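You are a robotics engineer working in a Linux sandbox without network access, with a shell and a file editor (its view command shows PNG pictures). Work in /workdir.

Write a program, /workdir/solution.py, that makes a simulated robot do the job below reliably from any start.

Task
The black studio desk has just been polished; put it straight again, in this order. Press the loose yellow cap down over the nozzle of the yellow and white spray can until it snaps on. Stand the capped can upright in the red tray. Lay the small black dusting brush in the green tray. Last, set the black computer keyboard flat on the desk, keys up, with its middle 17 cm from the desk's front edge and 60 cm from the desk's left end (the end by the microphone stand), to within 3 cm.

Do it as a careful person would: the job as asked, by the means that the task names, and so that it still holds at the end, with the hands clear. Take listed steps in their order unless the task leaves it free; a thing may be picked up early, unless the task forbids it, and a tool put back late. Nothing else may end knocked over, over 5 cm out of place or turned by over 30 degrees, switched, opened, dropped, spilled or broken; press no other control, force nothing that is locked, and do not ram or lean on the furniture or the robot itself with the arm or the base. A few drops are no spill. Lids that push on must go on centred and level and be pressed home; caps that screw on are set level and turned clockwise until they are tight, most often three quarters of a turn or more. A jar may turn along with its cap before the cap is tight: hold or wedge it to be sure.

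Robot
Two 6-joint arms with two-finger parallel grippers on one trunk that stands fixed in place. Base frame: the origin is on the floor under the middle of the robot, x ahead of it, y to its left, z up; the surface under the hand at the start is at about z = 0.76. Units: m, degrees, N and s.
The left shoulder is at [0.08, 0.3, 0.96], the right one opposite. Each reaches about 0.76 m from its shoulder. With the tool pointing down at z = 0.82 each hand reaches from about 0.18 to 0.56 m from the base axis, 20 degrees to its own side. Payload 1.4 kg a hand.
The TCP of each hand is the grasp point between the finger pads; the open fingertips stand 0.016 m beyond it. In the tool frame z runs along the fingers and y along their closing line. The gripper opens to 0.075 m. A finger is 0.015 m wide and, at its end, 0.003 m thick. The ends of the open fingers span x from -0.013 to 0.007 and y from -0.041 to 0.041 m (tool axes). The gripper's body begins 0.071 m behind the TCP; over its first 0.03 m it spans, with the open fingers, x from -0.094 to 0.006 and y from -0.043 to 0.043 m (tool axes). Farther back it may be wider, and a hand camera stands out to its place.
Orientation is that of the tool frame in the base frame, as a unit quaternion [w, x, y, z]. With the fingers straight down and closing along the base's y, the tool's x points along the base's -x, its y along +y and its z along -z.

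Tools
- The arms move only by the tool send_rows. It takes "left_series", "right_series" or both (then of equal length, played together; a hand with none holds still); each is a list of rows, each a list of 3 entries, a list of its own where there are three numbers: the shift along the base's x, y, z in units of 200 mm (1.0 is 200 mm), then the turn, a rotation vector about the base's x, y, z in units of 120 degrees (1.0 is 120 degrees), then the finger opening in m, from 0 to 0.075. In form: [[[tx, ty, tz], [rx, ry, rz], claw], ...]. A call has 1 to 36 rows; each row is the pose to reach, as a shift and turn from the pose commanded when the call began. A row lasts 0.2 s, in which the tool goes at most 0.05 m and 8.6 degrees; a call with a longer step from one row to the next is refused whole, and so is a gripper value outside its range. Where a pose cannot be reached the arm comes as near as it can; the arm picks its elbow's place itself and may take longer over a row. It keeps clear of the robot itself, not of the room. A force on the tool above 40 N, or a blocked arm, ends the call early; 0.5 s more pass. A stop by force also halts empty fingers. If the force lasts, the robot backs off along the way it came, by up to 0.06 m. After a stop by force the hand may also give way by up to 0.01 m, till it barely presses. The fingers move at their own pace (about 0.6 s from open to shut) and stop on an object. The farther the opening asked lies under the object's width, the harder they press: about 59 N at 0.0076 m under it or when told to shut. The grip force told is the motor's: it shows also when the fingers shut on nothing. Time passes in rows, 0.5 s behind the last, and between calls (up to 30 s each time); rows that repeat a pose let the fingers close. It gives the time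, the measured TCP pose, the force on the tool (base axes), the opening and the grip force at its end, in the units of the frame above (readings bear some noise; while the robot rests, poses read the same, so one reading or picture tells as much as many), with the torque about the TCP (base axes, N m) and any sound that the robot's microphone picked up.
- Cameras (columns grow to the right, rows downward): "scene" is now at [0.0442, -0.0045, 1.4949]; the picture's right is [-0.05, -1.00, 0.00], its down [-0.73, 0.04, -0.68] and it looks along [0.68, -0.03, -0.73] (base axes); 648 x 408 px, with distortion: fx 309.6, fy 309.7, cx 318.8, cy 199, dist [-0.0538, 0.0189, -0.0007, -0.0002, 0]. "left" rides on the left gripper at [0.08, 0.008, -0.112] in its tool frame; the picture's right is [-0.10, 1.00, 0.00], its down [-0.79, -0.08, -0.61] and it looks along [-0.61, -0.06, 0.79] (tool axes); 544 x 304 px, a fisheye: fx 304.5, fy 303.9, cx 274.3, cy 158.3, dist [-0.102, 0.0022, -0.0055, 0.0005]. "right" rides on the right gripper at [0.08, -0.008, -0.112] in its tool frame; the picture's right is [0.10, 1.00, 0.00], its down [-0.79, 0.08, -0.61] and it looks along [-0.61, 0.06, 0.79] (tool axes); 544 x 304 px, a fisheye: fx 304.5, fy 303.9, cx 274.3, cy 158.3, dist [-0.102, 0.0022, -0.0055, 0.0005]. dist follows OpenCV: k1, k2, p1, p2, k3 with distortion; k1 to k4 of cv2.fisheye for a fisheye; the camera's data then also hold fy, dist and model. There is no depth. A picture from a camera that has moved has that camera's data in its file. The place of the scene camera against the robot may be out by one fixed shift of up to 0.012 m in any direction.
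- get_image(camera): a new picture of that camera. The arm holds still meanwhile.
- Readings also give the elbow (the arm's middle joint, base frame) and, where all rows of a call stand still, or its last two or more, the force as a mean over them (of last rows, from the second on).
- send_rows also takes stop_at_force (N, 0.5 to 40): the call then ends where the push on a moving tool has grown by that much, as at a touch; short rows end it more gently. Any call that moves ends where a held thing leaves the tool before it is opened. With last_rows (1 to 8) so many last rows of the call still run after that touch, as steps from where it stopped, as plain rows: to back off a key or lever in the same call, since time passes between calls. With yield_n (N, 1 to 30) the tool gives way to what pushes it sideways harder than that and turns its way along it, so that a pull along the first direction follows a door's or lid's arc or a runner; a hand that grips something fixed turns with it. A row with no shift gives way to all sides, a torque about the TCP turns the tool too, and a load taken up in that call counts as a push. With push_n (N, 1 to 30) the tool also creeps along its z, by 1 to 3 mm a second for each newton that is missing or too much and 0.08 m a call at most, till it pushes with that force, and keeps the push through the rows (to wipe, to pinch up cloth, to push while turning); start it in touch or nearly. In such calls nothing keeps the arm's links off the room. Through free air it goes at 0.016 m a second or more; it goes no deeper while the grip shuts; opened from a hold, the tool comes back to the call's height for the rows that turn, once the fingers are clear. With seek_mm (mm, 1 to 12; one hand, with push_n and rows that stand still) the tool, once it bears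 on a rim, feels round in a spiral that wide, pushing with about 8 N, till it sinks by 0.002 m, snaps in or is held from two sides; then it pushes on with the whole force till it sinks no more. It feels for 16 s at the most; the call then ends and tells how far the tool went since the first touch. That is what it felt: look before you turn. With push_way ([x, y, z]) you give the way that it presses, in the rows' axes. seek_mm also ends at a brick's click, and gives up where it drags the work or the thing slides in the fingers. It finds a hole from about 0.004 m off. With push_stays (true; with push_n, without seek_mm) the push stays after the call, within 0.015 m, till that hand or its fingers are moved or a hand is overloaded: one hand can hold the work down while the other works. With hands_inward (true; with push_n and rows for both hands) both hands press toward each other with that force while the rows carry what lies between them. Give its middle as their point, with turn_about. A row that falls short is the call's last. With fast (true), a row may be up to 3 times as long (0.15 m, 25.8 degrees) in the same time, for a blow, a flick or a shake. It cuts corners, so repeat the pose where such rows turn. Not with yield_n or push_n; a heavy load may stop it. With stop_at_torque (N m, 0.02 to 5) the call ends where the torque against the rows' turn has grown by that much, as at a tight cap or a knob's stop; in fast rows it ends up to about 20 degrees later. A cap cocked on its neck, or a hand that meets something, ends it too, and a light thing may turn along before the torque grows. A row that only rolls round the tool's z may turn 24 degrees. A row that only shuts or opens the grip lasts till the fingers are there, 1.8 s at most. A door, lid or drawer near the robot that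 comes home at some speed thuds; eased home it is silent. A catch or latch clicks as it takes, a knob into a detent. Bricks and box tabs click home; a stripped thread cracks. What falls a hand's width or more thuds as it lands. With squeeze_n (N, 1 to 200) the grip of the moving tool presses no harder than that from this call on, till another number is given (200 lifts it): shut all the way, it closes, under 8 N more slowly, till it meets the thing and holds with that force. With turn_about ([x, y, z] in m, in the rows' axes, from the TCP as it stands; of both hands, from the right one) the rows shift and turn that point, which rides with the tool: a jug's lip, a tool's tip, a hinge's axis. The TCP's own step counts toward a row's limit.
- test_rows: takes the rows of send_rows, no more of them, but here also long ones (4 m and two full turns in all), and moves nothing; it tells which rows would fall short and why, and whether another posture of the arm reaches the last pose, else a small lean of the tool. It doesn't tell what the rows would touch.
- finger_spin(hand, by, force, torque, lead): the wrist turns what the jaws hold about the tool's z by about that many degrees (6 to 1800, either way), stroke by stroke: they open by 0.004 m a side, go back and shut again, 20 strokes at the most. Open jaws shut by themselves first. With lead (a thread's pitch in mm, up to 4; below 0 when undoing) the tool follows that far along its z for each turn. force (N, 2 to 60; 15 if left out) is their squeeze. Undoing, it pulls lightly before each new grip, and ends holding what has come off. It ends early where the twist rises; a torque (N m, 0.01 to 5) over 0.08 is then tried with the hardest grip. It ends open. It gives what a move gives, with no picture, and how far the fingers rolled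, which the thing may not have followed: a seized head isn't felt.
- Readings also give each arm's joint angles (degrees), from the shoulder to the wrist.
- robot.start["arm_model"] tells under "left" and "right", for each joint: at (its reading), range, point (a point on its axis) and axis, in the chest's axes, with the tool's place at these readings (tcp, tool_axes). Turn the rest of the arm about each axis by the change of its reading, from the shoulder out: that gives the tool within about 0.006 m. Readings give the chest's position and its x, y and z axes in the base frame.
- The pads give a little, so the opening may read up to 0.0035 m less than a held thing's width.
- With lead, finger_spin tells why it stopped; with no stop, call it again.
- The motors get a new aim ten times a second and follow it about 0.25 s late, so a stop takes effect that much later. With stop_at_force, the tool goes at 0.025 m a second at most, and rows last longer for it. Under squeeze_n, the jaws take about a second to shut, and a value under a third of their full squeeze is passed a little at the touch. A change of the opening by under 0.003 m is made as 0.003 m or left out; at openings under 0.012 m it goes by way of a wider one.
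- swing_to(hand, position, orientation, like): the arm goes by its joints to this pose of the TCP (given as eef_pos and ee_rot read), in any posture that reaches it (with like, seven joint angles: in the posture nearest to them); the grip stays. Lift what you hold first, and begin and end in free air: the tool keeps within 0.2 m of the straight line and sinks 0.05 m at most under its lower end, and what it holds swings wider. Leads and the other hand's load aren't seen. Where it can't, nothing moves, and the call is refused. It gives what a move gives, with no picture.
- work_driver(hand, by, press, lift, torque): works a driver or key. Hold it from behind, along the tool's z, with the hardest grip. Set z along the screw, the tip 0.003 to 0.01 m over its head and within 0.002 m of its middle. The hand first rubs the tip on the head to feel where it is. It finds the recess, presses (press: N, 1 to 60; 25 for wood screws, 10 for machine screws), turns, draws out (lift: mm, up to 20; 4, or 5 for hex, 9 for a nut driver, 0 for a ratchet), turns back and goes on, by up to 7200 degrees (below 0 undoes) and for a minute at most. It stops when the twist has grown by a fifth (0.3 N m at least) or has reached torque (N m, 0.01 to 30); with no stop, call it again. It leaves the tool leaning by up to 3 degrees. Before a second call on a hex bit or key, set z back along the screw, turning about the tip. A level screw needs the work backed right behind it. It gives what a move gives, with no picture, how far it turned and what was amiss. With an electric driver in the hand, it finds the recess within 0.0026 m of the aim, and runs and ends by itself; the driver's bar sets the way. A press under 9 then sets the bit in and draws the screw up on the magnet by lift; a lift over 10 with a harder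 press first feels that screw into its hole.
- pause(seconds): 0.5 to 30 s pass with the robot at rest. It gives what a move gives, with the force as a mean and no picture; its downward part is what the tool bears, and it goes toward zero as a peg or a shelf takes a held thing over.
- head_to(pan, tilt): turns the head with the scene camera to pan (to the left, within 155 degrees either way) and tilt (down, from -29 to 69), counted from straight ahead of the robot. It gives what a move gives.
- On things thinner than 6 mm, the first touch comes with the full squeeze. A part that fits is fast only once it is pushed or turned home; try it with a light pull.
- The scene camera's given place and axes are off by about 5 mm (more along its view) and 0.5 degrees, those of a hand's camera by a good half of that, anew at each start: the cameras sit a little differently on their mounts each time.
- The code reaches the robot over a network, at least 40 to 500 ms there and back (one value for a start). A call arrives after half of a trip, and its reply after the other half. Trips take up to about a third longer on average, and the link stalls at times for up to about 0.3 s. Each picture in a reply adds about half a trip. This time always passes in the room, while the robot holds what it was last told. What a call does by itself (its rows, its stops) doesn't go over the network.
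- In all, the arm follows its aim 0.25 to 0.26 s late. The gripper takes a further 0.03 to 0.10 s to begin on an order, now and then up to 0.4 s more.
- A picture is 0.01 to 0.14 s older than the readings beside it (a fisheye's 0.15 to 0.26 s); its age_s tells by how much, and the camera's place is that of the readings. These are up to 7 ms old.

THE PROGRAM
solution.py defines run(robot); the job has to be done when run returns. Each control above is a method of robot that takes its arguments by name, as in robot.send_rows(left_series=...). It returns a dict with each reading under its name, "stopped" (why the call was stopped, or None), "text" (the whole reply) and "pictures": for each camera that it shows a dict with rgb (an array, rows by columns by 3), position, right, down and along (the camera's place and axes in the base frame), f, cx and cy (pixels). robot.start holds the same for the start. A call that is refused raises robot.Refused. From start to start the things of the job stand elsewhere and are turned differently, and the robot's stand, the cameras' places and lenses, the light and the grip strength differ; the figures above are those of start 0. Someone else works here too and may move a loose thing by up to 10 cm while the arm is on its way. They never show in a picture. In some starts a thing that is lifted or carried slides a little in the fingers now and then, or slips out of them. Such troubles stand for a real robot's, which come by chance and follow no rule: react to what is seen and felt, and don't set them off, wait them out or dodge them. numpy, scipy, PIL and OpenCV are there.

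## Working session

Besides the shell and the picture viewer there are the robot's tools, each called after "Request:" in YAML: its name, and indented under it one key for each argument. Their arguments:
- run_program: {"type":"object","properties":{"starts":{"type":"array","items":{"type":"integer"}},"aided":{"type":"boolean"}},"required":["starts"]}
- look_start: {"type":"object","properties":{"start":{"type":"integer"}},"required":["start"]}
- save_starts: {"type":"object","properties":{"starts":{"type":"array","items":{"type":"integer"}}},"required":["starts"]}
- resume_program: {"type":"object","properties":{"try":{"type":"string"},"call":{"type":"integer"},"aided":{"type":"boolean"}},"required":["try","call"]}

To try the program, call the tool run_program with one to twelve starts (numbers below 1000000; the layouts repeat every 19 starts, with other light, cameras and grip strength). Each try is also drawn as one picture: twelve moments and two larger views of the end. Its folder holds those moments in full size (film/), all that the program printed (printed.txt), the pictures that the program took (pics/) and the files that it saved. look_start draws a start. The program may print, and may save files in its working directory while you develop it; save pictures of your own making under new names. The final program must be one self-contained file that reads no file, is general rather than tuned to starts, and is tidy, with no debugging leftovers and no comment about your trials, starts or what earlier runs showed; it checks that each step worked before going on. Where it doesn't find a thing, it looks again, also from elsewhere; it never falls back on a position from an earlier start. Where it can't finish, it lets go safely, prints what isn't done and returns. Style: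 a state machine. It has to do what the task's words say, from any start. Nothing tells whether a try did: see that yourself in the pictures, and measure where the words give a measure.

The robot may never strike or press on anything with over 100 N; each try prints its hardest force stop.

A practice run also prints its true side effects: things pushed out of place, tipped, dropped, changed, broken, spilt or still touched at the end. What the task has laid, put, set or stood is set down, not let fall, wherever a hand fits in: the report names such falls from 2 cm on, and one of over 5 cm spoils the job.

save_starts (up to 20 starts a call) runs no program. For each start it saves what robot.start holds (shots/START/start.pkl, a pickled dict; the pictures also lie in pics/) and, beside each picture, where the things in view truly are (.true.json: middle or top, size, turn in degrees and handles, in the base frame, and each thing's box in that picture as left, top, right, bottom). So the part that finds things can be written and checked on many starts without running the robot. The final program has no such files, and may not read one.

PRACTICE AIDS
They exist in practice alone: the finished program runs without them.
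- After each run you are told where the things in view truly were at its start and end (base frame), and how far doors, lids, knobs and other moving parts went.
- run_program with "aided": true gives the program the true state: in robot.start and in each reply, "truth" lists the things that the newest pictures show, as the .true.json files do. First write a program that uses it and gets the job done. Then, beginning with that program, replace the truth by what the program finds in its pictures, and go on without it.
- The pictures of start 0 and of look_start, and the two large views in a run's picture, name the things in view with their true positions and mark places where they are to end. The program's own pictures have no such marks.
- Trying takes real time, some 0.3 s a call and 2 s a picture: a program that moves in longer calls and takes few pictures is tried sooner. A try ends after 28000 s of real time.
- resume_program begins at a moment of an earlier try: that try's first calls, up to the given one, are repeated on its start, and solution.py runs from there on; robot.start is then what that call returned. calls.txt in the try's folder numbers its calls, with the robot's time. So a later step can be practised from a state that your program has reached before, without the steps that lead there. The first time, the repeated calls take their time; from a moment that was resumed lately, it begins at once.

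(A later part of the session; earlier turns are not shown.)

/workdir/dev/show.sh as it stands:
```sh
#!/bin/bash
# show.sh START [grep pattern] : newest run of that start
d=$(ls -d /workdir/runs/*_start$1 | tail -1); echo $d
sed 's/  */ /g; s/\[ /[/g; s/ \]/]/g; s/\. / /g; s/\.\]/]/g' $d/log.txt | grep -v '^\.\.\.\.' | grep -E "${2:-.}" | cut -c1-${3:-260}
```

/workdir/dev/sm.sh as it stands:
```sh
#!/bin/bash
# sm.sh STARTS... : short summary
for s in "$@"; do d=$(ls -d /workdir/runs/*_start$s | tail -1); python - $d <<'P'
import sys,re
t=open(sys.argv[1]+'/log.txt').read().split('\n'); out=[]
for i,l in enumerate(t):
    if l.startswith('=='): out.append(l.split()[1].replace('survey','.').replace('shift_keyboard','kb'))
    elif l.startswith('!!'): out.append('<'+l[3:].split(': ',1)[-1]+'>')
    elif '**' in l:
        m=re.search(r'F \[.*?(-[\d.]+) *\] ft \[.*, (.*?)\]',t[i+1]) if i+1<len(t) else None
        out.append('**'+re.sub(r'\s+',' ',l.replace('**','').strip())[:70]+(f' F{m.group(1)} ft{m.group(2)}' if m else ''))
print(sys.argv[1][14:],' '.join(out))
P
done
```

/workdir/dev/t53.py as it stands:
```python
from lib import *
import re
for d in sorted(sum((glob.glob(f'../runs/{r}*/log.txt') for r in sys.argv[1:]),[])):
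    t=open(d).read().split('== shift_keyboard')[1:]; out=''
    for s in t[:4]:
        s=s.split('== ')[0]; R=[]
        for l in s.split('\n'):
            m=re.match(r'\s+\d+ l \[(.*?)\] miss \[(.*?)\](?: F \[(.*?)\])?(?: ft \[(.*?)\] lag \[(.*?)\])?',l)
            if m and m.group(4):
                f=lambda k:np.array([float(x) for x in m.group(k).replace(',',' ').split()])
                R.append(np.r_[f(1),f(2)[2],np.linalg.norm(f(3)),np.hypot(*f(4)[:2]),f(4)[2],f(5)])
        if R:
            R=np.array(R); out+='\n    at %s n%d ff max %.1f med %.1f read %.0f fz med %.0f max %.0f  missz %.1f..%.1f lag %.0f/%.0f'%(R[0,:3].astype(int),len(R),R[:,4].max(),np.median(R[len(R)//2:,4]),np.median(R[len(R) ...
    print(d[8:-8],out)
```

Request:
run_program:
  starts: [44,34,54,40,22,36,48,30]

```text
start 44: the program ran to its end; ended at 675 s after 424 calls; force stops 0; side effects: none; picture: runs/027_start44/film.png
truly, at the start (base frame, m): furniture polish can middle [0.503, -0.048, 0.857], turned -139.0 degrees; reject tray top [0.48, -0.18, 0.763], turned -90.0 degrees; dusting brush middle [0.316, -0.153, 0.777], turned 160.0 degrees; tested tray top [0.43, -0.3, 0.763], turned 0.0 degrees; computer keyboard middle [0.319, 0.378, 0.768], turned -91.0 degrees; studio desk middle [0.66, -0.572, 0.384], turned -90.0 degrees; print key middle [0.37, 0.293, 0.784], slid to -0.0 (shut 0.0, open 0.004); f twelve key middle [0.37, 0.317, 0.784], slid to -0.0 (shut 0.0, open 0.004); scroll key middle [0.37, 0.274, 0.784], slid to -0.0 (shut 0.0, open 0.004); f eleven key middle [0.37, 0.335, 0.784], slid to -0.0 (shut 0.0, open 0.004); insert key middle [0.345, 0.293, 0.784], slid to -0.0 (shut 0.0, open 0.004); pause key middle [0.369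, 0.256, 0.784], slid to -0.0 (shut 0.0, open 0.004); backspace key middle [0.346, 0.326, 0.784], slid to -0.0 (shut 0.0, open 0.004); home key middle [0.345, 0.275, 0.784], slid to -0.0 (shut 0.0, open 0.004); f ten key middle [0.371, 0.354, 0.784], slid to -0.0 (shut 0.0, open 0.004); tested tray middle [0.43, -0.3, 0.772], turned 0.0 degrees
truly, at the end (base frame, m): furniture polish can middle [0.478, -0.182, 0.86], turned -137.0 degrees; reject tray top [0.48, -0.18, 0.763], turned -90.0 degrees; dusting brush middle [0.43, -0.3, 0.78], turned -179.0 degrees; tested tray top [0.43, -0.3, 0.763], turned 0.0 degrees; computer keyboard middle [0.417, 0.262, 0.768], turned -92.0 degrees; studio desk middle [0.66, -0.572, 0.384], turned -90.0 degrees; microfiber cloth middle [0.368, -0.502, 0.763], its own corners [[0.258, -0.409, 0.763], [0.274, -0.606, 0.763], [0.471, -0.591, 0.766], [0.456, -0.395, 0.763]], 100% lying open; metronome weight middle [0.51, -0.575, 0.902], slid to 0.04 (shut 0.0, open 0.075); metronome rod middle [0.51, -0.575, 0.877], turned to 0.0 degrees (shut 0.0, open 22.0); tested tray middle [0.43, -0.3, 0.772], turned 0.0 degrees; metronome middle [0.549, -0.575, 0.86], turned -90.0 degrees; lid middle [0.478, -0.182, 0.953], turned -99.0 degrees; wireless mouse middle [0.57, -0.35, 0.779], turned -90.0 degrees; metronome winding key middle [0.56, -0.646, 0.79], turned to 0.0 degrees (shut 0.0, open 360.0); reject tray middle [0.48, -0.18, 0.772], turned -90.0 degrees; control key middle [0.375, 0.462, 0.784], slid to -0.0 (shut 0.0, open 0.004)
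truly, parts that move: print key slides from 0 (shut) to 4 (open) mm: -0 at the start, -0 to -0 on the way, -0 at the end; f twelve key slides from 0 (shut) to 4 (open) mm: -0 at the start, -0 to -0 on the way, -0 at the end; scroll key slides from 0 (shut) to 4 (open) mm: -0 at the start, -0 to -0 on the way, -0 at the end; f eleven key slides from 0 (shut) to 4 (open) mm: -0 at the start, -0 to -0 on the way, -0 at the end; insert key slides from 0 (shut) to 4 (open) mm: -0 at the start, -0 to -0 on the way, -0 at the end; pause key slides from 0 (shut) to 4 (open) mm: -0 at the start, -0 to -0 on the way, -0 at the end; backspace key slides from 0 (shut) to 4 (open) mm: -0 at the start, -0 to -0 on the way, -0 at the end; home key slides from 0 (shut) to 4 (open) mm: -0 at the start, -0 to -0 on the way, -0 at the end
shift_keyboard: the left arm stopped: stopped in row 2 (left hand): the arm was blocked (hand on something outside); the commanded pose is now the measured one
shift_keyboard: the left hand is held up
shift_keyboard: the left hand is held up
shift_keyboard: the left hand is held up
shift_keyboard: the left hand is held up
shift_keyboard: the left hand is held up
shift_keyboard: the left arm stopped: stopped in row 2 (left hand): the arm was blocked (hand on something outside); the commanded pose is now the measured one
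shift_keyboard: the left hand is held up
shift_keyboard: the left hand is held up
The desk is put straight.

start 34: the program ran to its end; ended at 329 s after 244 calls; force stops 0; side effects: none; picture: runs/027_start34/film.png
truly, at the start (base frame, m): furniture polish can middle [0.494, -0.065, 0.857], turned 35.0 degrees; reject tray top [0.48, -0.18, 0.763], turned -90.0 degrees; dusting brush middle [0.297, -0.229, 0.777], turned 37.0 degrees; tested tray top [0.43, -0.3, 0.763], turned 0.0 degrees; computer keyboard middle [0.365, 0.353, 0.768], turned -91.0 degrees; studio desk middle [0.66, -0.572, 0.384], turned -90.0 degrees; backspace key middle [0.392, 0.301, 0.784], slid to -0.0 (shut 0.0, open 0.004); f twelve key middle [0.416, 0.292, 0.784], slid to -0.0 (shut 0.0, open 0.004); f eleven key middle [0.416, 0.31, 0.784], slid to -0.0 (shut 0.0, open 0.004); backslash key middle [0.373, 0.297, 0.784], slid to -0.0 (shut 0.0, open 0.004); insert key middle [0.391, 0.268, 0.784], slid to -0.0 (shut 0.0, open 0.004); equals key middle [0.392, 0.329, 0.784], slid to -0.0 (shut 0.0, open 0.004); print key middle [0.416, 0.268, 0.784], slid to -0.0 (shut 0.0, open 0.004); close bracket key middle [0.373, 0.32, 0.784], slid to -0.0 (shut 0.0, open 0.004); f ten key middle [0.417, 0.329, 0.784], slid to -0.0 (shut 0.0, open 0.004); delete key middle [0.372, 0.269, 0.784], slid to -0.0 (shut 0.0, open 0.004)
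truly, at the end (base frame, m): furniture polish can middle [0.478, -0.182, 0.86], turned 38.0 degrees; reject tray top [0.48, -0.18, 0.763], turned -90.0 degrees; dusting brush middle [0.428, -0.298, 0.78], turned 2.0 degrees; tested tray top [0.43, -0.3, 0.763], turned 0.0 degrees; computer keyboard middle [0.419, 0.254, 0.768], turned -94.0 degrees; studio desk middle [0.66, -0.572, 0.384], turned -90.0 degrees; metronome weight middle [0.51, -0.575, 0.902], slid to 0.04 (shut 0.0, open 0.075); microfiber cloth middle [0.368, -0.502, 0.763], its own corners [[0.258, -0.409, 0.763], [0.274, -0.606, 0.763], [0.471, -0.591, 0.766], [0.456, -0.395, 0.763]], 100% lying open; metronome rod middle [0.51, -0.575, 0.877], turned to 0.0 degrees (shut 0.0, open 22.0); tested tray middle [0.43, -0.3, 0.772], turned 0.0 degrees; metronome middle [0.549, -0.575, 0.86], turned -90.0 degrees; lid middle [0.478, -0.182, 0.953], turned -99.0 degrees; wireless mouse middle [0.57, -0.35, 0.779], turned -90.0 degrees; metronome winding key middle [0.56, -0.646, 0.79], turned to 0.0 degrees (shut 0.0, open 360.0); reject tray middle [0.48, -0.18, 0.772], turned -90.0 degrees; control key middle [0.386, 0.456, 0.784], slid to -0.0 (shut 0.0, open 0.004)
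truly, parts that move: backspace key slides from 0 (shut) to 4 (open) mm: -0 at the start, -0 to -0 on the way, -0 at the end; f twelve key slides from 0 (shut) to 4 (open) mm: -0 at the start, -0 to -0 on the way, -0 at the end; f eleven key slides from 0 (shut) to 4 (open) mm: -0 at the start, -0 to -0 on the way, -0 at the end; backslash key slides from 0 (shut) to 4 (open) mm: -0 at the start, -0 to -0 on the way, -0 at the end; insert key slides from 0 (shut) to 4 (open) mm: -0 at the start, -0 to -0 on the way, -0 at the end; equals key slides from 0 (shut) to 4 (open) mm: -0 at the start, -0 to -0 on the way, -0 at the end; print key slides from 0 (shut) to 4 (open) mm: -0 at the start, -0 to -0 on the way, -0 at the end; close bracket key slides from 0 (shut) to 4 (open) mm: -0 at the start, -0 to -0 on the way, -0 at the end
take_brush: the brush is not where it should be
The desk is put straight.

start 54: the program ran to its end; ended at 70 s after 66 calls; force stops 0; side effects: none; picture: runs/027_start54/film.png
truly, at the start (base frame, m): furniture polish can middle [0.456, 0.004, 0.857], turned 148.0 degrees; reject tray top [0.48, -0.13, 0.763], turned -90.0 degrees; dusting brush middle [0.368, -0.14, 0.777], turned -173.0 degrees; tested tray top [0.43, -0.25, 0.763], turned 0.0 degrees; computer keyboard middle [0.352, 0.474, 0.768], turned -91.0 degrees; studio desk middle [0.66, -0.522, 0.384], turned -90.0 degrees; keypad star key middle [0.377, 0.291, 0.784], slid to -0.0 (shut 0.0, open 0.004); keypad slash key middle [0.377, 0.31, 0.784], slid to -0.0 (shut 0.0, open 0.004); keypad minus key middle [0.376, 0.273, 0.784], slid to -0.0 (shut 0.0, open 0.004); num key middle [0.377, 0.329, 0.784], slid to -0.0 (shut 0.0,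 open 0.004); keypad nine key middle [0.358, 0.292, 0.784], slid to -0.0 (shut 0.0, open 0.004); keypad eight key middle [0.358, 0.31, 0.784], slid to -0.0 (shut 0.0, open 0.004); keypad seven key middle [0.359, 0.329, 0.784], slid to -0.0 (shut 0.0, open 0.004); pause key middle [0.402, 0.352, 0.784], slid to -0.0 (shut 0.0, open 0.004); keypad plus key middle [0.348, 0.273, 0.784], slid to -0.0 (shut 0.0, open 0.004); page up key middle [0.378, 0.352, 0.784], slid to -0.0 (shut 0.0, open 0.004)
truly, at the end (base frame, m): furniture polish can middle [0.301, -0.237, 0.857], turned 125.0 degrees; reject tray top [0.48, -0.13, 0.763], turned -90.0 degrees; dusting brush middle [0.368, -0.14, 0.777], turned -173.0 degrees; tested tray top [0.43, -0.25, 0.763], turned 0.0 degrees; computer keyboard middle [0.352, 0.474, 0.768], turned -91.0 degrees; studio desk middle [0.66, -0.522, 0.384], turned -90.0 degrees; tested tray middle [0.43, -0.25, 0.772], turned 0.0 degrees; reject tray middle [0.48, -0.13, 0.772], turned -90.0 degrees; microfiber cloth middle [0.368, -0.452, 0.763], its own corners [[0.258, -0.359, 0.763], [0.274, -0.556, 0.763], [0.471, -0.541, 0.766], [0.456, -0.345, 0.763]], 100% lying open; lid middle [0.35, 0.0, 0.786], turned -90.0 degrees; space bar middle [0.306, 0.556, 0.784], slid to -0.0 (shut 0.0, open 0.004); right alt key middle [0.305, 0.486, 0.784], slid to -0.0 (shut 0.0, open 0.004); function key middle [0.304, 0.463, 0.784], slid to -0.0 (shut 0.0, open 0.004); alt key middle [0.307, 0.627, 0.784], slid to -0.0 (shut 0.0, open 0.004); n key middle [0.324, 0.54, 0.784], slid to -0.0 (shut 0.0, open 0.004); b key middle [0.324, 0.559, 0.784], slid to -0.0 (shut 0.0, open 0.004)
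truly, parts that move: keypad star key slides from 0 (shut) to 4 (open) mm: -0 at the start, -0 to -0 on the way, -0 at the end; keypad slash key slides from 0 (shut) to 4 (open) mm: -0 at the start, -0 to -0 on the way, -0 at the end; keypad minus key slides from 0 (shut) to 4 (open) mm: -0 at the start, -0 to -0 on the way, -0 at the end; num key slides from 0 (shut) to 4 (open) mm: -0 at the start, -0 to -0 on the way, -0 at the end; keypad nine key slides from 0 (shut) to 4 (open) mm: -0 at the start, -0 to -0 on the way, -0 at the end; keypad eight key slides from 0 (shut) to 4 (open) mm: -0 at the start, -0 to -0 on the way, -0 at the end; keypad seven key slides from 0 (shut) to 4 (open) mm: -0 at the start, -0 to -0 on the way, -0 at the end; pause key slides from 0 (shut) to 4 (open) mm: -0 at the start, -0 to -0 on the way, -0 at the end
put_down: the right arm stopped: out of reach
survey: the right arm stopped: out of reach
survey: the right arm stopped: out of reach
survey: the right arm stopped: out of reach
survey: the right arm stopped: out of reach
survey: the right arm stopped: out of reach
survey: the right arm stopped: out of reach
survey: the right arm stopped: out of reach
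survey: the right arm stopped: out of reach
survey: the right arm stopped: out of reach
survey: the right arm stopped: out of reach
survey: the right arm stopped: out of reach
survey: the right arm stopped: out of reach
survey: the right arm stopped: out of reach
survey: the right arm stopped: out of reach
survey: the right arm stopped: out of reach
survey: the right arm stopped: out of reach
survey: the right arm stopped: out of reach
survey: the right arm stopped: out of reach
survey: the right arm stopped: out of reach
survey: the right arm stopped: out of reach
give_up: the right arm stopped: out of reach
Not done: cap not pressed on; can not in the red tray; brush not in the green tray; keyboard not in its place

start 40: the program ran to its end; ended at 314 s after 233 calls; force stops 0; side effects: none; picture: runs/027_start40/film.png
truly, at the start (base frame, m): furniture polish can middle [0.415, -0.179, 0.857], turned 170.0 degrees; reject tray top [0.53, -0.23, 0.763], turned -90.0 degrees; dusting brush middle [0.349, -0.367, 0.777], turned -175.0 degrees; tested tray top [0.48, -0.35, 0.763], turned 0.0 degrees; computer keyboard middle [0.384, 0.269, 0.768], turned -91.0 degrees; studio desk middle [0.71, -0.622, 0.384], turned -90.0 degrees; o key middle [0.393, 0.292, 0.784], slid to -0.0 (shut 0.0, open 0.004); nine key middle [0.412, 0.301, 0.784], slid to -0.0 (shut 0.0, open 0.004); i key middle [0.393, 0.311, 0.784], slid to -0.0 (shut 0.0, open 0.004); zero key middle [0.411, 0.283, 0.784], slid to -0.0 (shut 0.0, open 0.004); eight key middle [0.412, 0.32, 0.784], slid to -0.0 (shut 0.0, open 0.004); k key middle [0.374, 0.307, 0.784], slid to -0.0 (shut 0.0, open 0.004); p key middle [0.393, 0.274, 0.784], slid to -0.0 (shut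 0.0, open 0.004); l key middle [0.374, 0.288, 0.784], slid to -0.0 (shut 0.0, open 0.004); u key middle [0.393, 0.33, 0.784], slid to -0.0 (shut 0.0, open 0.004); j key middle [0.375, 0.325, 0.784], slid to -0.0 (shut 0.0, open 0.004)
truly, at the end (base frame, m): furniture polish can middle [0.537, -0.232, 0.86], turned 174.0 degrees; reject tray top [0.53, -0.23, 0.763], turned -90.0 degrees; dusting brush middle [0.482, -0.35, 0.78], turned 179.0 degrees; tested tray top [0.48, -0.35, 0.763], turned 0.0 degrees; computer keyboard middle [0.469, 0.207, 0.768], turned -91.0 degrees; studio desk middle [0.71, -0.622, 0.384], turned -90.0 degrees; microfiber cloth middle [0.418, -0.552, 0.763], its own corners [[0.308, -0.459, 0.763], [0.324, -0.656, 0.763], [0.521, -0.641, 0.766], [0.506, -0.445, 0.763]], 100% lying open; tested tray middle [0.48, -0.35, 0.772], turned 0.0 degrees; lid middle [0.537, -0.232, 0.953], turned -97.0 degrees; metronome rod middle [0.56, -0.625, 0.877], turned to 0.0 degrees (shut 0.0, open 22.0); metronome middle [0.599, -0.625, 0.86], turned -90.0 degrees; wireless mouse middle [0.62, -0.4, 0.779], turned -90.0 degrees; reject tray middle [0.53, -0.23, 0.772], turned -90.0 degrees; charging plug middle [0.599, -0.253, 0.763], turned -100.0 degrees; metronome winding key middle [0.61, -0.696, 0.79], turned to 0.0 degrees (shut 0.0, open 360.0); control key middle [0.424, 0.406, 0.784], slid to -0.0 (shut 0.0, open 0.004)
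truly, parts that move: o key slides from 0 (shut) to 4 (open) mm: -0 at the start, -0 to -0 on the way, -0 at the end; nine key slides from 0 (shut) to 4 (open) mm: -0 at the start, -0 to -0 on the way, -0 at the end; i key slides from 0 (shut) to 4 (open) mm: -0 at the start, -0 to -0 on the way, -0 at the end; zero key slides from 0 (shut) to 4 (open) mm: -0 at the start, -0 to -0 on the way, -0 at the end; eight key slides from 0 (shut) to 4 (open) mm: -0 at the start, -0 to -0 on the way, -0 at the end; k key slides from 0 (shut) to 4 (open) mm: -0 at the start, -0 to -0 on the way, -0 at the end; p key slides from 0 (shut) to 4 (open) mm: -0 at the start, -0 to -0 on the way, -0 at the end; l key slides from 0 (shut) to 4 (open) mm: -0 at the start, -0 to -0 on the way, -0 at the end
The desk is put straight.

start 22: the program ran to its end; ended at 353 s after 242 calls; force stops 0; side effects: none; picture: runs/027_start22/film.png
truly, at the start (base frame, m): furniture polish can middle [0.544, -0.053, 0.857], turned 57.0 degrees; reject tray top [0.58, -0.18, 0.763], turned -90.0 degrees; dusting brush middle [0.394, -0.326, 0.777], turned -93.0 degrees; tested tray top [0.53, -0.3, 0.763], turned 0.0 degrees; computer keyboard middle [0.483, 0.425, 0.768], turned -91.0 degrees; studio desk middle [0.76, -0.572, 0.384], turned -90.0 degrees; right key middle [0.434, 0.304, 0.784], slid to -0.0 (shut 0.0, open 0.004); down key middle [0.434, 0.323, 0.784], slid to -0.0 (shut 0.0, open 0.004); keypad zero key middle [0.433, 0.271, 0.784], slid to -0.0 (shut 0.0, open 0.004); left key middle [0.434, 0.342, 0.784], slid to -0.0 (shut 0.0, open 0.004); keypad one key middle [0.452, 0.28, 0.784], slid to -0.0 (shut 0.0, open 0.004); up key middle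 [0.453, 0.323, 0.784], slid to -0.0 (shut 0.0, open 0.004); keypad two key middle [0.452, 0.262, 0.784], slid to -0.0 (shut 0.0, open 0.004); keypad period key middle [0.433, 0.243, 0.784], slid to -0.0 (shut 0.0, open 0.004); right control key middle [0.435, 0.367, 0.784], slid to -0.0 (shut 0.0, open 0.004); keypad four key middle [0.471, 0.28, 0.784], slid to -0.0 (shut 0.0, open 0.004)
truly, at the end (base frame, m): furniture polish can middle [0.585, -0.181, 0.86], turned 59.0 degrees; reject tray top [0.58, -0.18, 0.763], turned -90.0 degrees; dusting brush middle [0.533, -0.299, 0.78], turned 1.0 degrees; tested tray top [0.53, -0.3, 0.763], turned 0.0 degrees; computer keyboard middle [0.511, 0.261, 0.768], turned -92.0 degrees; studio desk middle [0.76, -0.572, 0.384], turned -90.0 degrees; microfiber cloth middle [0.468, -0.502, 0.763], its own corners [[0.358, -0.409, 0.763], [0.374, -0.606, 0.763], [0.571, -0.591, 0.766], [0.556, -0.395, 0.763]], 100% lying open; metronome weight middle [0.61, -0.575, 0.902], slid to 0.04 (shut 0.0, open 0.075); metronome rod middle [0.61, -0.575, 0.877], turned to 0.0 degrees (shut 0.0, open 22.0); tested tray middle [0.53, -0.3, 0.772], turned 0.0 degrees; lid middle [0.585, -0.181, 0.953], turned -95.0 degrees; metronome middle [0.649, -0.575, 0.86], turned -90.0 degrees; wireless mouse middle [0.67, -0.35, 0.779], turned -90.0 degrees; reject tray middle [0.58, -0.18, 0.772], turned -90.0 degrees
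truly, parts that move: right key slides from 0 (shut) to 4 (open) mm: -0 at the start, -0 to -0 on the way, -0 at the end; down key slides from 0 (shut) to 4 (open) mm: -0 at the start, -0 to -0 on the way, -0 at the end; keypad zero key slides from 0 (shut) to 4 (open) mm: -0 at the start, -0 to -0 on the way, -0 at the end; left key slides from 0 (shut) to 4 (open) mm: -0 at the start, -0 to -0 on the way, -0 at the end; keypad one key slides from 0 (shut) to 4 (open) mm: -0 at the start, -0 to -0 on the way, -0 at the end; up key slides from 0 (shut) to 4 (open) mm: -0 at the start, -0 to -0 on the way, -0 at the end; keypad two key slides from 0 (shut) to 4 (open) mm: -0 at the start, -0 to -0 on the way, -0 at the end; keypad period key slides from 0 (shut) to 4 (open) mm: -0 at the start, -0 to -0 on the way, -0 at the end
The desk is put straight.

start 36: the program ran to its end; ended at 442 s after 302 calls; force stops 0; side effects: polish aerosol tipped; picture: runs/027_start36/film.png
truly, at the start (base frame, m): furniture polish can middle [0.529, 0.002, 0.857], turned -163.0 degrees; reject tray top [0.58, -0.18, 0.763], turned -90.0 degrees; dusting brush middle [0.487, -0.17, 0.777], turned -86.0 degrees; tested tray top [0.53, -0.3, 0.763], turned 0.0 degrees; computer keyboard middle [0.471, 0.355, 0.768], turned -91.0 degrees; studio desk middle [0.76, -0.572, 0.384], turned -90.0 degrees; right control key middle [0.423, 0.297, 0.784], slid to -0.0 (shut 0.0, open 0.004); menu key middle [0.423, 0.321, 0.784], slid to -0.0 (shut 0.0, open 0.004); left key middle [0.422, 0.272, 0.784], slid to -0.0 (shut 0.0, open 0.004); right shift key middle [0.442, 0.311, 0.784], slid to -0.0 (shut 0.0, open 0.004); down key middle [0.422, 0.253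, 0.784], slid to -0.0 (shut 0.0, open 0.004); function key middle [0.423, 0.344, 0.784], slid to -0.0 (shut 0.0, open 0.004); up key middle [0.441, 0.253, 0.784], slid to -0.0 (shut 0.0, open 0.004); enter key middle [0.46, 0.306, 0.784], slid to -0.0 (shut 0.0, open 0.004); slash key middle [0.442, 0.346, 0.784], slid to -0.0 (shut 0.0, open 0.004); right key middle [0.422, 0.234, 0.784], slid to -0.0 (shut 0.0, open 0.004)
truly, at the end (base frame, m): furniture polish can middle [0.557, -0.148, 0.813], turned -164.0 degrees; reject tray top [0.58, -0.19, 0.763], turned -88.0 degrees; dusting brush middle [0.487, -0.173, 0.777], turned -84.0 degrees; tested tray top [0.53, -0.3, 0.763], turned 0.0 degrees; computer keyboard middle [0.471, 0.355, 0.768], turned -91.0 degrees; studio desk middle [0.76, -0.572, 0.384], turned -90.0 degrees; microfiber cloth middle [0.468, -0.502, 0.763], its own corners [[0.358, -0.409, 0.763], [0.374, -0.606, 0.763], [0.571, -0.591, 0.766], [0.556, -0.395, 0.763]], 100% lying open; metronome weight middle [0.61, -0.575, 0.902], slid to 0.04 (shut 0.0, open 0.075); metronome rod middle [0.61, -0.575, 0.877], turned to 0.0 degrees (shut 0.0, open 22.0); tested tray middle [0.53, -0.3, 0.772], turned 0.0 degrees; metronome middle [0.649, -0.575, 0.86], turned -90.0 degrees; control key middle [0.426, 0.554, 0.784], slid to -0.0 (shut 0.0, open 0.004); system key middle [0.426, 0.531, 0.784], slid to -0.0 (shut 0.0, open 0.004); alt key middle [0.426, 0.508, 0.784], slid to -0.0 (shut 0.0, open 0.004); wireless mouse middle [0.67, -0.35, 0.779], turned -90.0 degrees; reject tray middle [0.58, -0.19, 0.772], turned -88.0 degrees
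truly, parts that move: right control key slides from 0 (shut) to 4 (open) mm: -0 at the start, -0 to -0 on the way, -0 at the end; menu key slides from 0 (shut) to 4 (open) mm: -0 at the start, -0 to -0 on the way, -0 at the end; left key slides from 0 (shut) to 4 (open) mm: -0 at the start, -0 to -0 on the way, -0 at the end; right shift key slides from 0 (shut) to 4 (open) mm: -0 at the start, -0 to -0 on the way, -0 at the end; down key slides from 0 (shut) to 4 (open) mm: -0 at the start, -0 to -0 on the way, -0 at the end; function key slides from 0 (shut) to 4 (open) mm: -0 at the start, -0 to -0 on the way, -0 at the end; up key slides from 0 (shut) to 4 (open) mm: -0 at the start, -0 to -0 on the way, -0 at the end; enter key slides from 0 (shut) to 4 (open) mm: -0 at the start, -0 to -0 on the way, -0 at the end
take_brush: the right hand is held up
take_brush: the brush is not where it should be
survey: no clear way to the side
survey: no clear way to the side
fetch_can: the can is not where it should be
fetch_can: the can is not where it should be
fetch_can: the can is not where it should be
take_cap: no clear way to the cap
take_cap: the cap is not where it should be
take_cap: the cap is not where it should be
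Not done: cap not pressed on; can not in the red tray; brush not in the green tray; keyboard not in its place

start 48: the program ran to its end; ended at 373 s after 237 calls; force stops 0; side effects: none; picture: runs/027_start48/film.png
truly, at the start (base frame, m): furniture polish can middle [0.433, -0.151, 0.857], turned -131.0 degrees; reject tray top [0.53, -0.18, 0.763], turned -90.0 degrees; dusting brush middle [0.352, -0.282, 0.777], turned -157.0 degrees; tested tray top [0.48, -0.3, 0.763], turned 0.0 degrees; computer keyboard middle [0.355, 0.22, 0.768], turned -91.0 degrees; studio desk middle [0.71, -0.572, 0.384], turned -90.0 degrees; f five key middle [0.408, 0.299, 0.784], slid to -0.0 (shut 0.0, open 0.004); six key middle [0.384, 0.308, 0.784], slid to -0.0 (shut 0.0, open 0.004); seven key middle [0.383, 0.29, 0.784], slid to -0.0 (shut 0.0, open 0.004); f six key middle [0.408, 0.28, 0.784], slid to -0.0 (shut 0.0, open 0.004); f four key middle [0.408, 0.327, 0.784], slid to -0.0 (shut 0.0, open 0.004); five key middle [0.384, 0.327, 0.784], slid to -0.0 (shut 0.0, open 0.004); y key middle [0.365, 0.299, 0.784], slid to -0.0 (shut 0.0, open 0.004); eight key middle [0.383, 0.271, 0.784], slid to -0.0 (shut 0.0, open 0.004); t key middle [0.365, 0.318, 0.784], slid to -0.0 (shut 0.0, open 0.004); u key middle [0.364, 0.281, 0.784], slid to -0.0 (shut 0.0, open 0.004)
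truly, at the end (base frame, m): furniture polish can middle [0.535, -0.183, 0.86], turned -124.0 degrees; reject tray top [0.53, -0.18, 0.763], turned -90.0 degrees; dusting brush middle [0.482, -0.301, 0.78], turned 179.0 degrees; tested tray top [0.48, -0.3, 0.763], turned 0.0 degrees; computer keyboard middle [0.456, 0.256, 0.768], turned -83.0 degrees; studio desk middle [0.71, -0.572, 0.384], turned -90.0 degrees; microfiber cloth middle [0.418, -0.502, 0.763], its own corners [[0.308, -0.409, 0.763], [0.324, -0.606, 0.763], [0.521, -0.591, 0.766], [0.506, -0.395, 0.763]], 100% lying open; metronome weight middle [0.56, -0.575, 0.902], slid to 0.04 (shut 0.0, open 0.075); metronome rod middle [0.56, -0.575, 0.877], turned to 0.0 degrees (shut 0.0, open 22.0); tested tray middle [0.48, -0.3, 0.772], turned 0.0 degrees; lid middle [0.535, -0.183, 0.953], turned -124.0 degrees; metronome middle [0.599, -0.575, 0.86], turned -90.0 degrees; wireless mouse middle [0.62, -0.35, 0.779], turned -90.0 degrees; control key middle [0.385, 0.447, 0.784], slid to -0.0 (shut 0.0, open 0.004); system key middle [0.387, 0.424, 0.784], slid to -0.0 (shut 0.0, open 0.004); metronome winding key middle [0.61, -0.646, 0.79], turned to 0.0 degrees (shut 0.0, open 360.0)
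truly, parts that move: f five key slides from 0 (shut) to 4 (open) mm: -0 at the start, -0 to -0 on the way, -0 at the end; six key slides from 0 (shut) to 4 (open) mm: -0 at the start, -0 to -0 on the way, -0 at the end; seven key slides from 0 (shut) to 4 (open) mm: -0 at the start, -0 to -0 on the way, -0 at the end; f six key slides from 0 (shut) to 4 (open) mm: -0 at the start, -0 to -0 on the way, -0 at the end; f four key slides from 0 (shut) to 4 (open) mm: -0 at the start, -0 to -0 on the way, -0 at the end; five key slides from 0 (shut) to 4 (open) mm: -0 at the start, -0 to -0 on the way, -0 at the end; y key slides from 0 (shut) to 4 (open) mm: -0 at the start, -0 to -0 on the way, -0 at the end; eight key slides from 0 (shut) to 4 (open) mm: -0 at the start, -0 to -0 on the way, -0 at the end
The desk is put straight.

start 30: the program ran to its end; ended at 310 s after 237 calls; force stops 0; side effects: none; picture: runs/027_start30/film.png
truly, at the start (base frame, m): furniture polish can middle [0.492, -0.075, 0.857], turned -122.0 degrees; reject tray top [0.53, -0.23, 0.763], turned -90.0 degrees; dusting brush middle [0.379, -0.218, 0.777], turned 117.0 degrees; tested tray top [0.48, -0.35, 0.763], turned 0.0 degrees; computer keyboard middle [0.392, 0.298, 0.768], turned -91.0 degrees; studio desk middle [0.71, -0.622, 0.384], turned -90.0 degrees; p key middle [0.401, 0.303, 0.784], slid to -0.0 (shut 0.0, open 0.004); semicolon key middle [0.382, 0.298, 0.784], slid to -0.0 (shut 0.0, open 0.004); o key middle [0.401, 0.321, 0.784], slid to -0.0 (shut 0.0, open 0.004); open bracket key middle [0.4, 0.284, 0.784], slid to -0.0 (shut 0.0, open 0.004); l key middle [0.382, 0.317, 0.784], slid to -0.0 (shut 0.0, open 0.004); zero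 key middle [0.419, 0.312, 0.784], slid to -0.0 (shut 0.0, open 0.004); minus key middle [0.419, 0.293, 0.784], slid to -0.0 (shut 0.0, open 0.004); quote key middle [0.382, 0.279, 0.784], slid to -0.0 (shut 0.0, open 0.004); period key middle [0.363, 0.308, 0.784], slid to -0.0 (shut 0.0, open 0.004); k key middle [0.382, 0.336, 0.784], slid to -0.0 (shut 0.0, open 0.004)
truly, at the end (base frame, m): furniture polish can middle [0.535, -0.232, 0.86], turned -126.0 degrees; reject tray top [0.53, -0.23, 0.763], turned -90.0 degrees; dusting brush middle [0.483, -0.35, 0.78], turned -180.0 degrees; tested tray top [0.48, -0.35, 0.763], turned 0.0 degrees; computer keyboard middle [0.464, 0.215, 0.768], turned -90.0 degrees; studio desk middle [0.71, -0.622, 0.384], turned -90.0 degrees; microfiber cloth middle [0.418, -0.552, 0.763], its own corners [[0.308, -0.459, 0.763], [0.324, -0.656, 0.763], [0.521, -0.641, 0.766], [0.506, -0.445, 0.763]], 100% lying open; tested tray middle [0.48, -0.35, 0.772], turned 0.0 degrees; lid middle [0.535, -0.232, 0.953], turned -100.0 degrees; metronome rod middle [0.56, -0.625, 0.877], turned to 0.0 degrees (shut 0.0, open 22.0); metronome middle [0.599, -0.625, 0.86], turned -90.0 degrees; wireless mouse middle [0.62, -0.4, 0.779], turned -90.0 degrees; reject tray middle [0.53, -0.23, 0.772], turned -90.0 degrees; charging plug middle [0.599, -0.253, 0.763], turned -100.0 degrees; control key middle [0.415, 0.413, 0.784], slid to -0.0 (shut 0.0, open 0.004)
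truly, parts that move: p key slides from 0 (shut) to 4 (open) mm: -0 at the start, -0 to -0 on the way, -0 at the end; semicolon key slides from 0 (shut) to 4 (open) mm: -0 at the start, -0 to -0 on the way, -0 at the end; o key slides from 0 (shut) to 4 (open) mm: -0 at the start, -0 to -0 on the way, -0 at the end; open bracket key slides from 0 (shut) to 4 (open) mm: -0 at the start, -0 to -0 on the way, -0 at the end; l key slides from 0 (shut) to 4 (open) mm: -0 at the start, -0 to -0 on the way, -0 at the end; zero key slides from 0 (shut) to 4 (open) mm: -0 at the start, -0 to -0 on the way, -0 at the end; minus key slides from 0 (shut) to 4 (open) mm: -0 at the start, -0 to -0 on the way, -0 at the end; quote key slides from 0 (shut) to 4 (open) mm: -0 at the start, -0 to -0 on the way, -0 at the end
The desk is put straight.
```

```bash
cd /workdir/dev; ./sm.sh 44 34 54 40 22 36 48 30; python t53.py 027
```

```text
027_start44 . take_cap fetch_can put_down . take_cap bring_cap seat_cap press_cap **90 ['heard: snap'] F-20. ft16.4 lift_can stand_can . take_brush lay_brush . kb . kb **229 stopped in row 2 (left hand): the arm was blocked (hand on somethi <the left arm stopped: stopped in row 2 (left hand): the arm was blocked (hand on something outside); the commanded pose is now the measured one> back_off . kb <the left hand is held up> back_off . kb <the left hand is held up> back_off . kb <the left hand is held up> back_off . kb <the left hand is held up> back_off . kb <the left hand is held up> back_off . kb **344 stopped in row 2 (left hand): the arm was blocked (hand on somethi <the left arm stopped: stopped in row 2 (left hand): the arm was blocked (hand on something outside); the commanded pose is now the measured one> back_off . kb <the left hand is held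 up> back_off . kb <the left hand is held up> back_off . kb . finish <The desk is put straight.>
027_start34 . take_cap fetch_can put_down . take_cap bring_cap seat_cap press_cap **92 ['heard: snap'] F-22. ft18.2 lift_can stand_can . take_brush <the brush is not where it should be> back_off . take_brush lay_brush . kb . kb . finish <The desk is put straight.>
027_start54 . take_cap fetch_can put_down <the right arm stopped: out of reach> back_off . <the right arm stopped: out of reach> back_off . <the right arm stopped: out of reach> back_off . <the right arm stopped: out of reach> back_off . <the right arm stopped: out of reach> back_off . <the right arm stopped: out of reach> back_off . <the right arm stopped: out of reach> back_off . <the right arm stopped: out of reach> back_off . <the right arm stopped: out of reach> back_off . <the right arm stopped: out of reach> back_off . <the right arm stopped: out of reach> back_off . <the right arm stopped: out of reach> back_off . <the right arm stopped: out of reach> back_off . <the right arm stopped: out of reach> back_off . <the right arm stopped: out of reach> back_off . <the right arm stopped: out of reach> back_off . <the right arm stopped: out of reach> back_off . <the right arm stopped: out of reach> back_off . <the right arm stopped: out of reach> back_off . <the right arm stopped: out of reach> back_off . <the right arm stopped: out of reach> give_up <the right arm stopped: out of reach> <cap not pressed on; can not in the red tray; brush not in the green tray; keyboard not in its place>
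027_start40 . take_cap fetch_can put_down . take_cap bring_cap seat_cap press_cap **99 ['heard: snap'] F-16. ft15.0 lift_can stand_can . take_brush lay_brush . kb . kb . finish <The desk is put straight.>
027_start22 . take_cap fetch_can put_down . take_cap bring_cap seat_cap press_cap **96 ['heard: snap'] F-12. ft10.9 lift_can stand_can . take_brush lay_brush . kb . kb . finish <The desk is put straight.>
027_start36 . take_cap fetch_can put_down . take_cap bring_cap seat_cap press_cap **94 ['heard: snap'] F-14. ft13.4 lift_can stand_can . take_brush <the right hand is held up> back_off . take_brush <the brush is not where it should be> back_off . <no clear way to the side> back_off . <no clear way to the side> back_off . take_cap fetch_can <the can is not where it should be> back_off . take_cap fetch_can <the can is not where it should be> back_off . take_cap fetch_can <the can is not where it should be> back_off . take_cap <no clear way to the cap> back_off . take_cap <the cap is not where it should be> back_off . take_cap <the cap is not where it should be> back_off . give_up <cap not pressed on; can not in the red tray; brush not in the green tray; keyboard not in its place>
027_start48 . take_cap fetch_can put_down . take_cap bring_cap seat_cap press_cap **90 ['heard: snap'] F-14. ft14.0 lift_can stand_can . take_brush lay_brush . kb . kb . finish <The desk is put straight.>
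027_start30 . take_cap fetch_can put_down . take_cap bring_cap seat_cap press_cap **93 ['heard: snap'] F-24. ft19.6 lift_can stand_can . take_brush lay_brush . kb . kb . finish <The desk is put straight.>
027_start22 
    at [458 649 779] n18 ff max 7.8 med 7.4 read 10 fz med -2 max 2  missz -4.1..1.8 lag 51/11
    at [404 334 776] n6 ff max 7.3 med 6.9 read 11 fz med 6 max 7  missz 1.2..3.0 lag 62/12
027_start30 
    at [378 520 782] n13 ff max 9.0 med 8.7 read 10 fz med 1 max 3  missz -1.2..0.3 lag 55/12
    at [314 218 781] n12 ff max 8.9 med 8.7 read 10 fz med 0 max 4  missz -3.2..3.7 lag 65/13
027_start34 
    at [350 590 785] n13 ff max 9.1 med 9.0 read 11 fz med -0 max 1  missz -2.7..1.2 lag 56/12
    at [283 294 774] n10 ff max 8.3 med 8.0 read 11 fz med 3 max 9  missz -0.8..2.2 lag 73/14
027_start36 
027_start40 
    at [372 506 782] n10 ff max 8.3 med 8.0 read 10 fz med -0 max 3  missz -1.1..0.5 lag 49/10
    at [299 214 780] n12 ff max 8.0 med 7.8 read 11 fz med 2 max 8  missz -0.2..3.2 lag 61/12
027_start44 
    at [307 600 786] n15 ff max 9.8 med 9.2 read 11 fz med 1 max 5  missz -2.2..0.5 lag 62/14
    at [245 262 781] n12 ff max 13.4 med 12.5 read 15 fz med 7 max 11  missz -0.2..0.3 lag 119/25
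027_start48 
    at [373 -11 780] n10 ff max 8.3 med 7.5 read 11 fz med -1 max 0  missz -2.3..0.6 lag 55/12
    at [279 222 780] n14 ff max 10.1 med 9.1 read 12 fz med 7 max 13  missz -1.2..1.9 lag 72/16
027_start54 
```

```bash
cd /workdir/dev; ./show.sh 54 '.' 330 | head -34
```

```text
/workdir/runs/027_start54
 1 r [360 -302 959] miss [-0.7 1.4 1.2 0.3 0 0.1] w75.0
 2 l [359 299 959] miss [0.4 0.6 1 0.1 -0.1 0] w75.0
== survey 3 t 3.2
 4 r [316 -450 1000] miss [3.3 -0.7 -0.1 -0.3 0.1 0.3] w75.0
 6 l [58 559 999] miss [2.3 0.8 0.7 0.2 -0.3 -0] w75.0
 13 r [307 -163 1024] miss [0.3 -5.4 -3.5 -0.1 -0.2 -0.8] w75.0
 L 15 err [0 -2.4 -1.9 -2.9 -0.6 1.9] can [461 1 760] 1.0/1.0 cap [355 -3 760] 1.0/1.0 red [486 -132 760] 1.0/1.0 gre [436 -252 760] 1.0/1.0 bru [370 -141 760] 0.9/0.6 
 S {'desk': (247, 901, 0), 'keyboard': (348, 470, -1), 'can': (461, 1, 176), 'cap': (355, -3, 174), 'red tray': (486, -132, -90), 'green tray': (436, -252, 0), 'brush': (370, -141, 7)} off [0.0694 -0.1687] spare -0.1153 -0.0947
== take_cap 16 t 19.1
== fetch_can 16 t 19.1
 18 r [428 -25 950] miss [-0.8 1.3 2.1 0.2 -0 0.6] w75.0
 L 20 err [1.8 -4.7 -2.3 -2.4 0 1.6] can [461 2 760] 1.0/1.0 cap [355 -3 760] 1.0/0.0 red? [486 -132 760] 1.0/0.0 gre [435 -252 760] 1.0/0.0 bru [371 -141 760] 0.8/0.0 
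 21 r [429 -24 952] miss [-2.3 0.6 0.1 -0.2 0.3 0.1] w75.0
 22 r [442 -14 924] miss [3 4 0.5 0.1 -0.2 0.2] w75.0
 23 r [446 -10 926] miss [-1.1 -0 -1.1 0.1 0.1 0] w75.0
 L 25 err [2.3 -5.7 -2.1 -2.4 0.2 1.6] can [461 2 760] 1.0/1.0 cap [354 -3 760] 1.0/0.0 gre? [435 -252 760] 1.0/0.0 bru [371 -140 760] 0.8/0.0 
 26 r [458 0 902] miss [2.8 1.1 -0.4 0.4 -0.4 0] w75.0
 27 r [464 3 903] miss [-3 -1.5 -1.1 -0.1 0.3 -0.2] w75.0
 28 r [460 1 898] miss [0.8 0.6 4.1 0.2 -0.1 -0] w75.0
 29 r [460 1 899] miss [0.9 0.8 2.7 0.1 -0.3 -0.1] w75.0
 L 31 err [3.1 -5.3 -1.9 -2.4 0.2 1.5] can [461 1 760] 0.9/1.0 cap [355 -3 760] 1.0/0.0 gre? [435 -252 760] 1.0/0.0 bru [371 -140 760] 0.9/0.0 
 33 r [455 -2 916] miss [4.8 4 10.4 1.1 -1.4 0] w56.6
 L 35 err [3.2 -4.8 -2.3 -2.5 0.1 1.6] can [453 -4 777] 1.0/1.0 tilt 1.9 cap [355 -3 760] 1.0/0.0 gre? [436 -252 760] 1.0/0.0 bru [371 -139 760] 0.9/0.0 inhand [88.1 -0.2 107.2]
== put_down 36 t 37.0
 37 r [306 -239 926] miss [-0.2 0.1 -2.3 0.1 -0.5 -0.1] w56.6
 L 39 err [-1.3 -0.9 -1.8 -2.8 -0.4 1.7] can [309 -233 789] 1.0/1.0 tilt 0.4 cap [354 -2 760] 1.0/1.0 red [486 -131 760] 0.8/1.0 gre [435 -253 760] 0.9/1.0 bru [371 -141 760] 1.0/0.4 inhand [88.6 -0.3 106.9]
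 40 r [305 -238 912] miss [0.6 -0.8 0.5 -0.1 0.1 0.1] w56.6
 41 r [304 -240 901] miss [1.5 1.1 -0.4 -0.1 0.1 0.1] w56.6
 42 r [303 -238 898] miss [2.8 -0.2 -1 0.1 -0.5 -0.4] F [-0 -0 -3] w56.6
 43 r [304 -238 898] miss [-1.2 0.2 -0.6 -0 0.3 -0] w56.6
 45 r [280 -243 939] miss [0 0 0 0 0 0] w75.0 right hand out of reach, approached as far as the arm can: row 4 (row 4: the arm would meet the robot's body; short by 0.016 m and 0.0 degrees)
!! put_down: the right arm stopped: out of reach
== back_off 46 t 49.7
```

```bash
cd /workdir/dev; ./show.sh 36 '.' 260 | awk '/== take_brush/{f=1} f' | head -42
```

```text
== take_brush 128 t 168.3
 130 r [498 -222 823] miss [-1.2 1.4 -1 0.2 0 0.4] w48.4
 L 132 err [0.5 -3.9 -15.7 1.8 -2.4 -1] can [599 -181 760] 1.0/0.3 red [588 -180 760] 1.0/0.7 gre [539 -300 760] 1.0/0.7 bru [494 -172 760] 1.0/0.5 
 133 r [494 -206 839] miss [2.5 1.2 4 0.1 -0.5 -0.1] w48.4
 134 r [514 -187 831] miss [-19 -0.2 -18.3 -1 5.3 0.1] w48.4 the right forearm leant on something, up to 4 N
 135 r [515 -186 831] miss [-20.2 -1.4 -17.9 -0.9 4.7 0.3] w48.4 the right forearm leant on something, up to 9 N
 136 r [519 -184 829] miss [-23.7 -3.3 -16.2 -1.1 5.8 0.2] w48.4 the right forearm leant on something, up to 12 N
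 137 r [520 -182 829] miss [-25.1 -5.4 -15.6 -1.3 6.4 0.1] w48.4 the right forearm leant on something, up to 13 N
 138 r [521 -182 828] miss [-26 -5.4 -15 -1.3 6.7 0] w48.4 the right forearm leant on something, up to 13 N
!! take_brush: the right hand is held up
== back_off 139 t 188.6
== survey 139 t 188.6
 140 r [306 -436 984] miss [14.2 -13.8 16.2 -3.8 -6.9 -1] w48.4 the right forearm leant on something, up to 13 N
 S {'desk': (343, 852, 0), 'keyboard': (467, 353, 0), 'can': (598, -182, 158), 'red tray': (588, -181, -89), 'green tray': (540, -300, -1), 'brush': (493, -171, -85)} off [0.051 -0.0993] spare -0.0018 -0.1430
== take_brush 145 t 202.0
 147 r [488 -115 824] miss [0.6 -7.1 -1.8 -0.4 0.2 -0.7] w48.4 the right forearm leant on something, up to 6 N
 L 149 err [-4.1 -2.9 -7.3 0.3 -2.2 -0.6] can? [598 -181 760] 0.0/0.1 red? [588 -181 760] 0.0/0.0 gre? [540 -300 760] 0.0/0.1 bru? [493 -172 760] 1.0/0.6 
!! take_brush: the brush is not where it should be
== back_off 150 t 210.7
== survey 150 t 210.7
 150 r [469 -118 844] miss [1.7 7.9 1.3 1 -1.2 0.6] w48.4
 151 r [450 -129 871] miss [1 -0.9 2.7 -0.2 0.3 -0.1] w48.4
 152 r [429 -152 902] miss [1.2 1.8 0.1 -0.2 -0.2 -0.1] w48.4
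 153 r [403 -152 929] miss [-0.3 1.8 0.9 0.4 -0.1 -0.1] w48.4
!! survey: no clear way to the side
== back_off 154 t 221.2
== survey 154 t 221.2
 154 r [375 -176 939] miss [-0.6 -1.4 -0.8 -0.3 0.2 0.2] w48.4
 155 r [347 -180 966] miss [-0.6 2.2 -0.1 0.2 -0.4 0.1] w48.4
 156 r [346 -203 996] miss [0.5 -3 -1.3 -0.2 0 -0.3] w48.4
 157 r [319 -232 1004] miss [-0.6 -1.2 -1.7 -0.4 0.8 0.3] w48.4
!! survey: no clear way to the side
== back_off 158 t 229.8
== survey 158 t 229.8
 159 r [319 -452 1000] miss [0.3 2 -0.1 0.4 -0 -0.1] w48.4
 166 r [305 -167 1019] miss [1.8 -2 0.7 -0.7 -0.2 -0.4] w75.0
 L 168 err [-6.1 3.7 -7.1 -0.4 -2 -3] can! [516 -49 760] 0.3/0.1 gre [541 -301 760] 0.0/0.9 bru? [495 -174 760] 1.0/0.4 
 S {'desk': (343, 852, 0), 'keyboard': (466, 353, 0), 'can': (516, -49, 170), 'green tray': (541, -301, 0), 'brush': (495, -174, -84), 'cap': (625, -22, -162), 'red tray': (533, -189, 80)} off [0.0511 -0.0995] spare -0.1171 -0.1431
== take_cap 169 t 246.1
== fetch_can 169 t 246.1
 171 r [479 -71 947] miss [0.3 2.2 4.5 0.5 -0.3 0.6] w75.0
 L 173 err [-7.9 6.6 -8.3 -0.9 -2.6 -1.6] can? [516 -49 760] 0.1/0.1 gre? [541 -301 760] 1.0/0.0 cap? [625 -22 760] 0.0/0.3 red? [533 -188 760] 0.7/0.0 
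```

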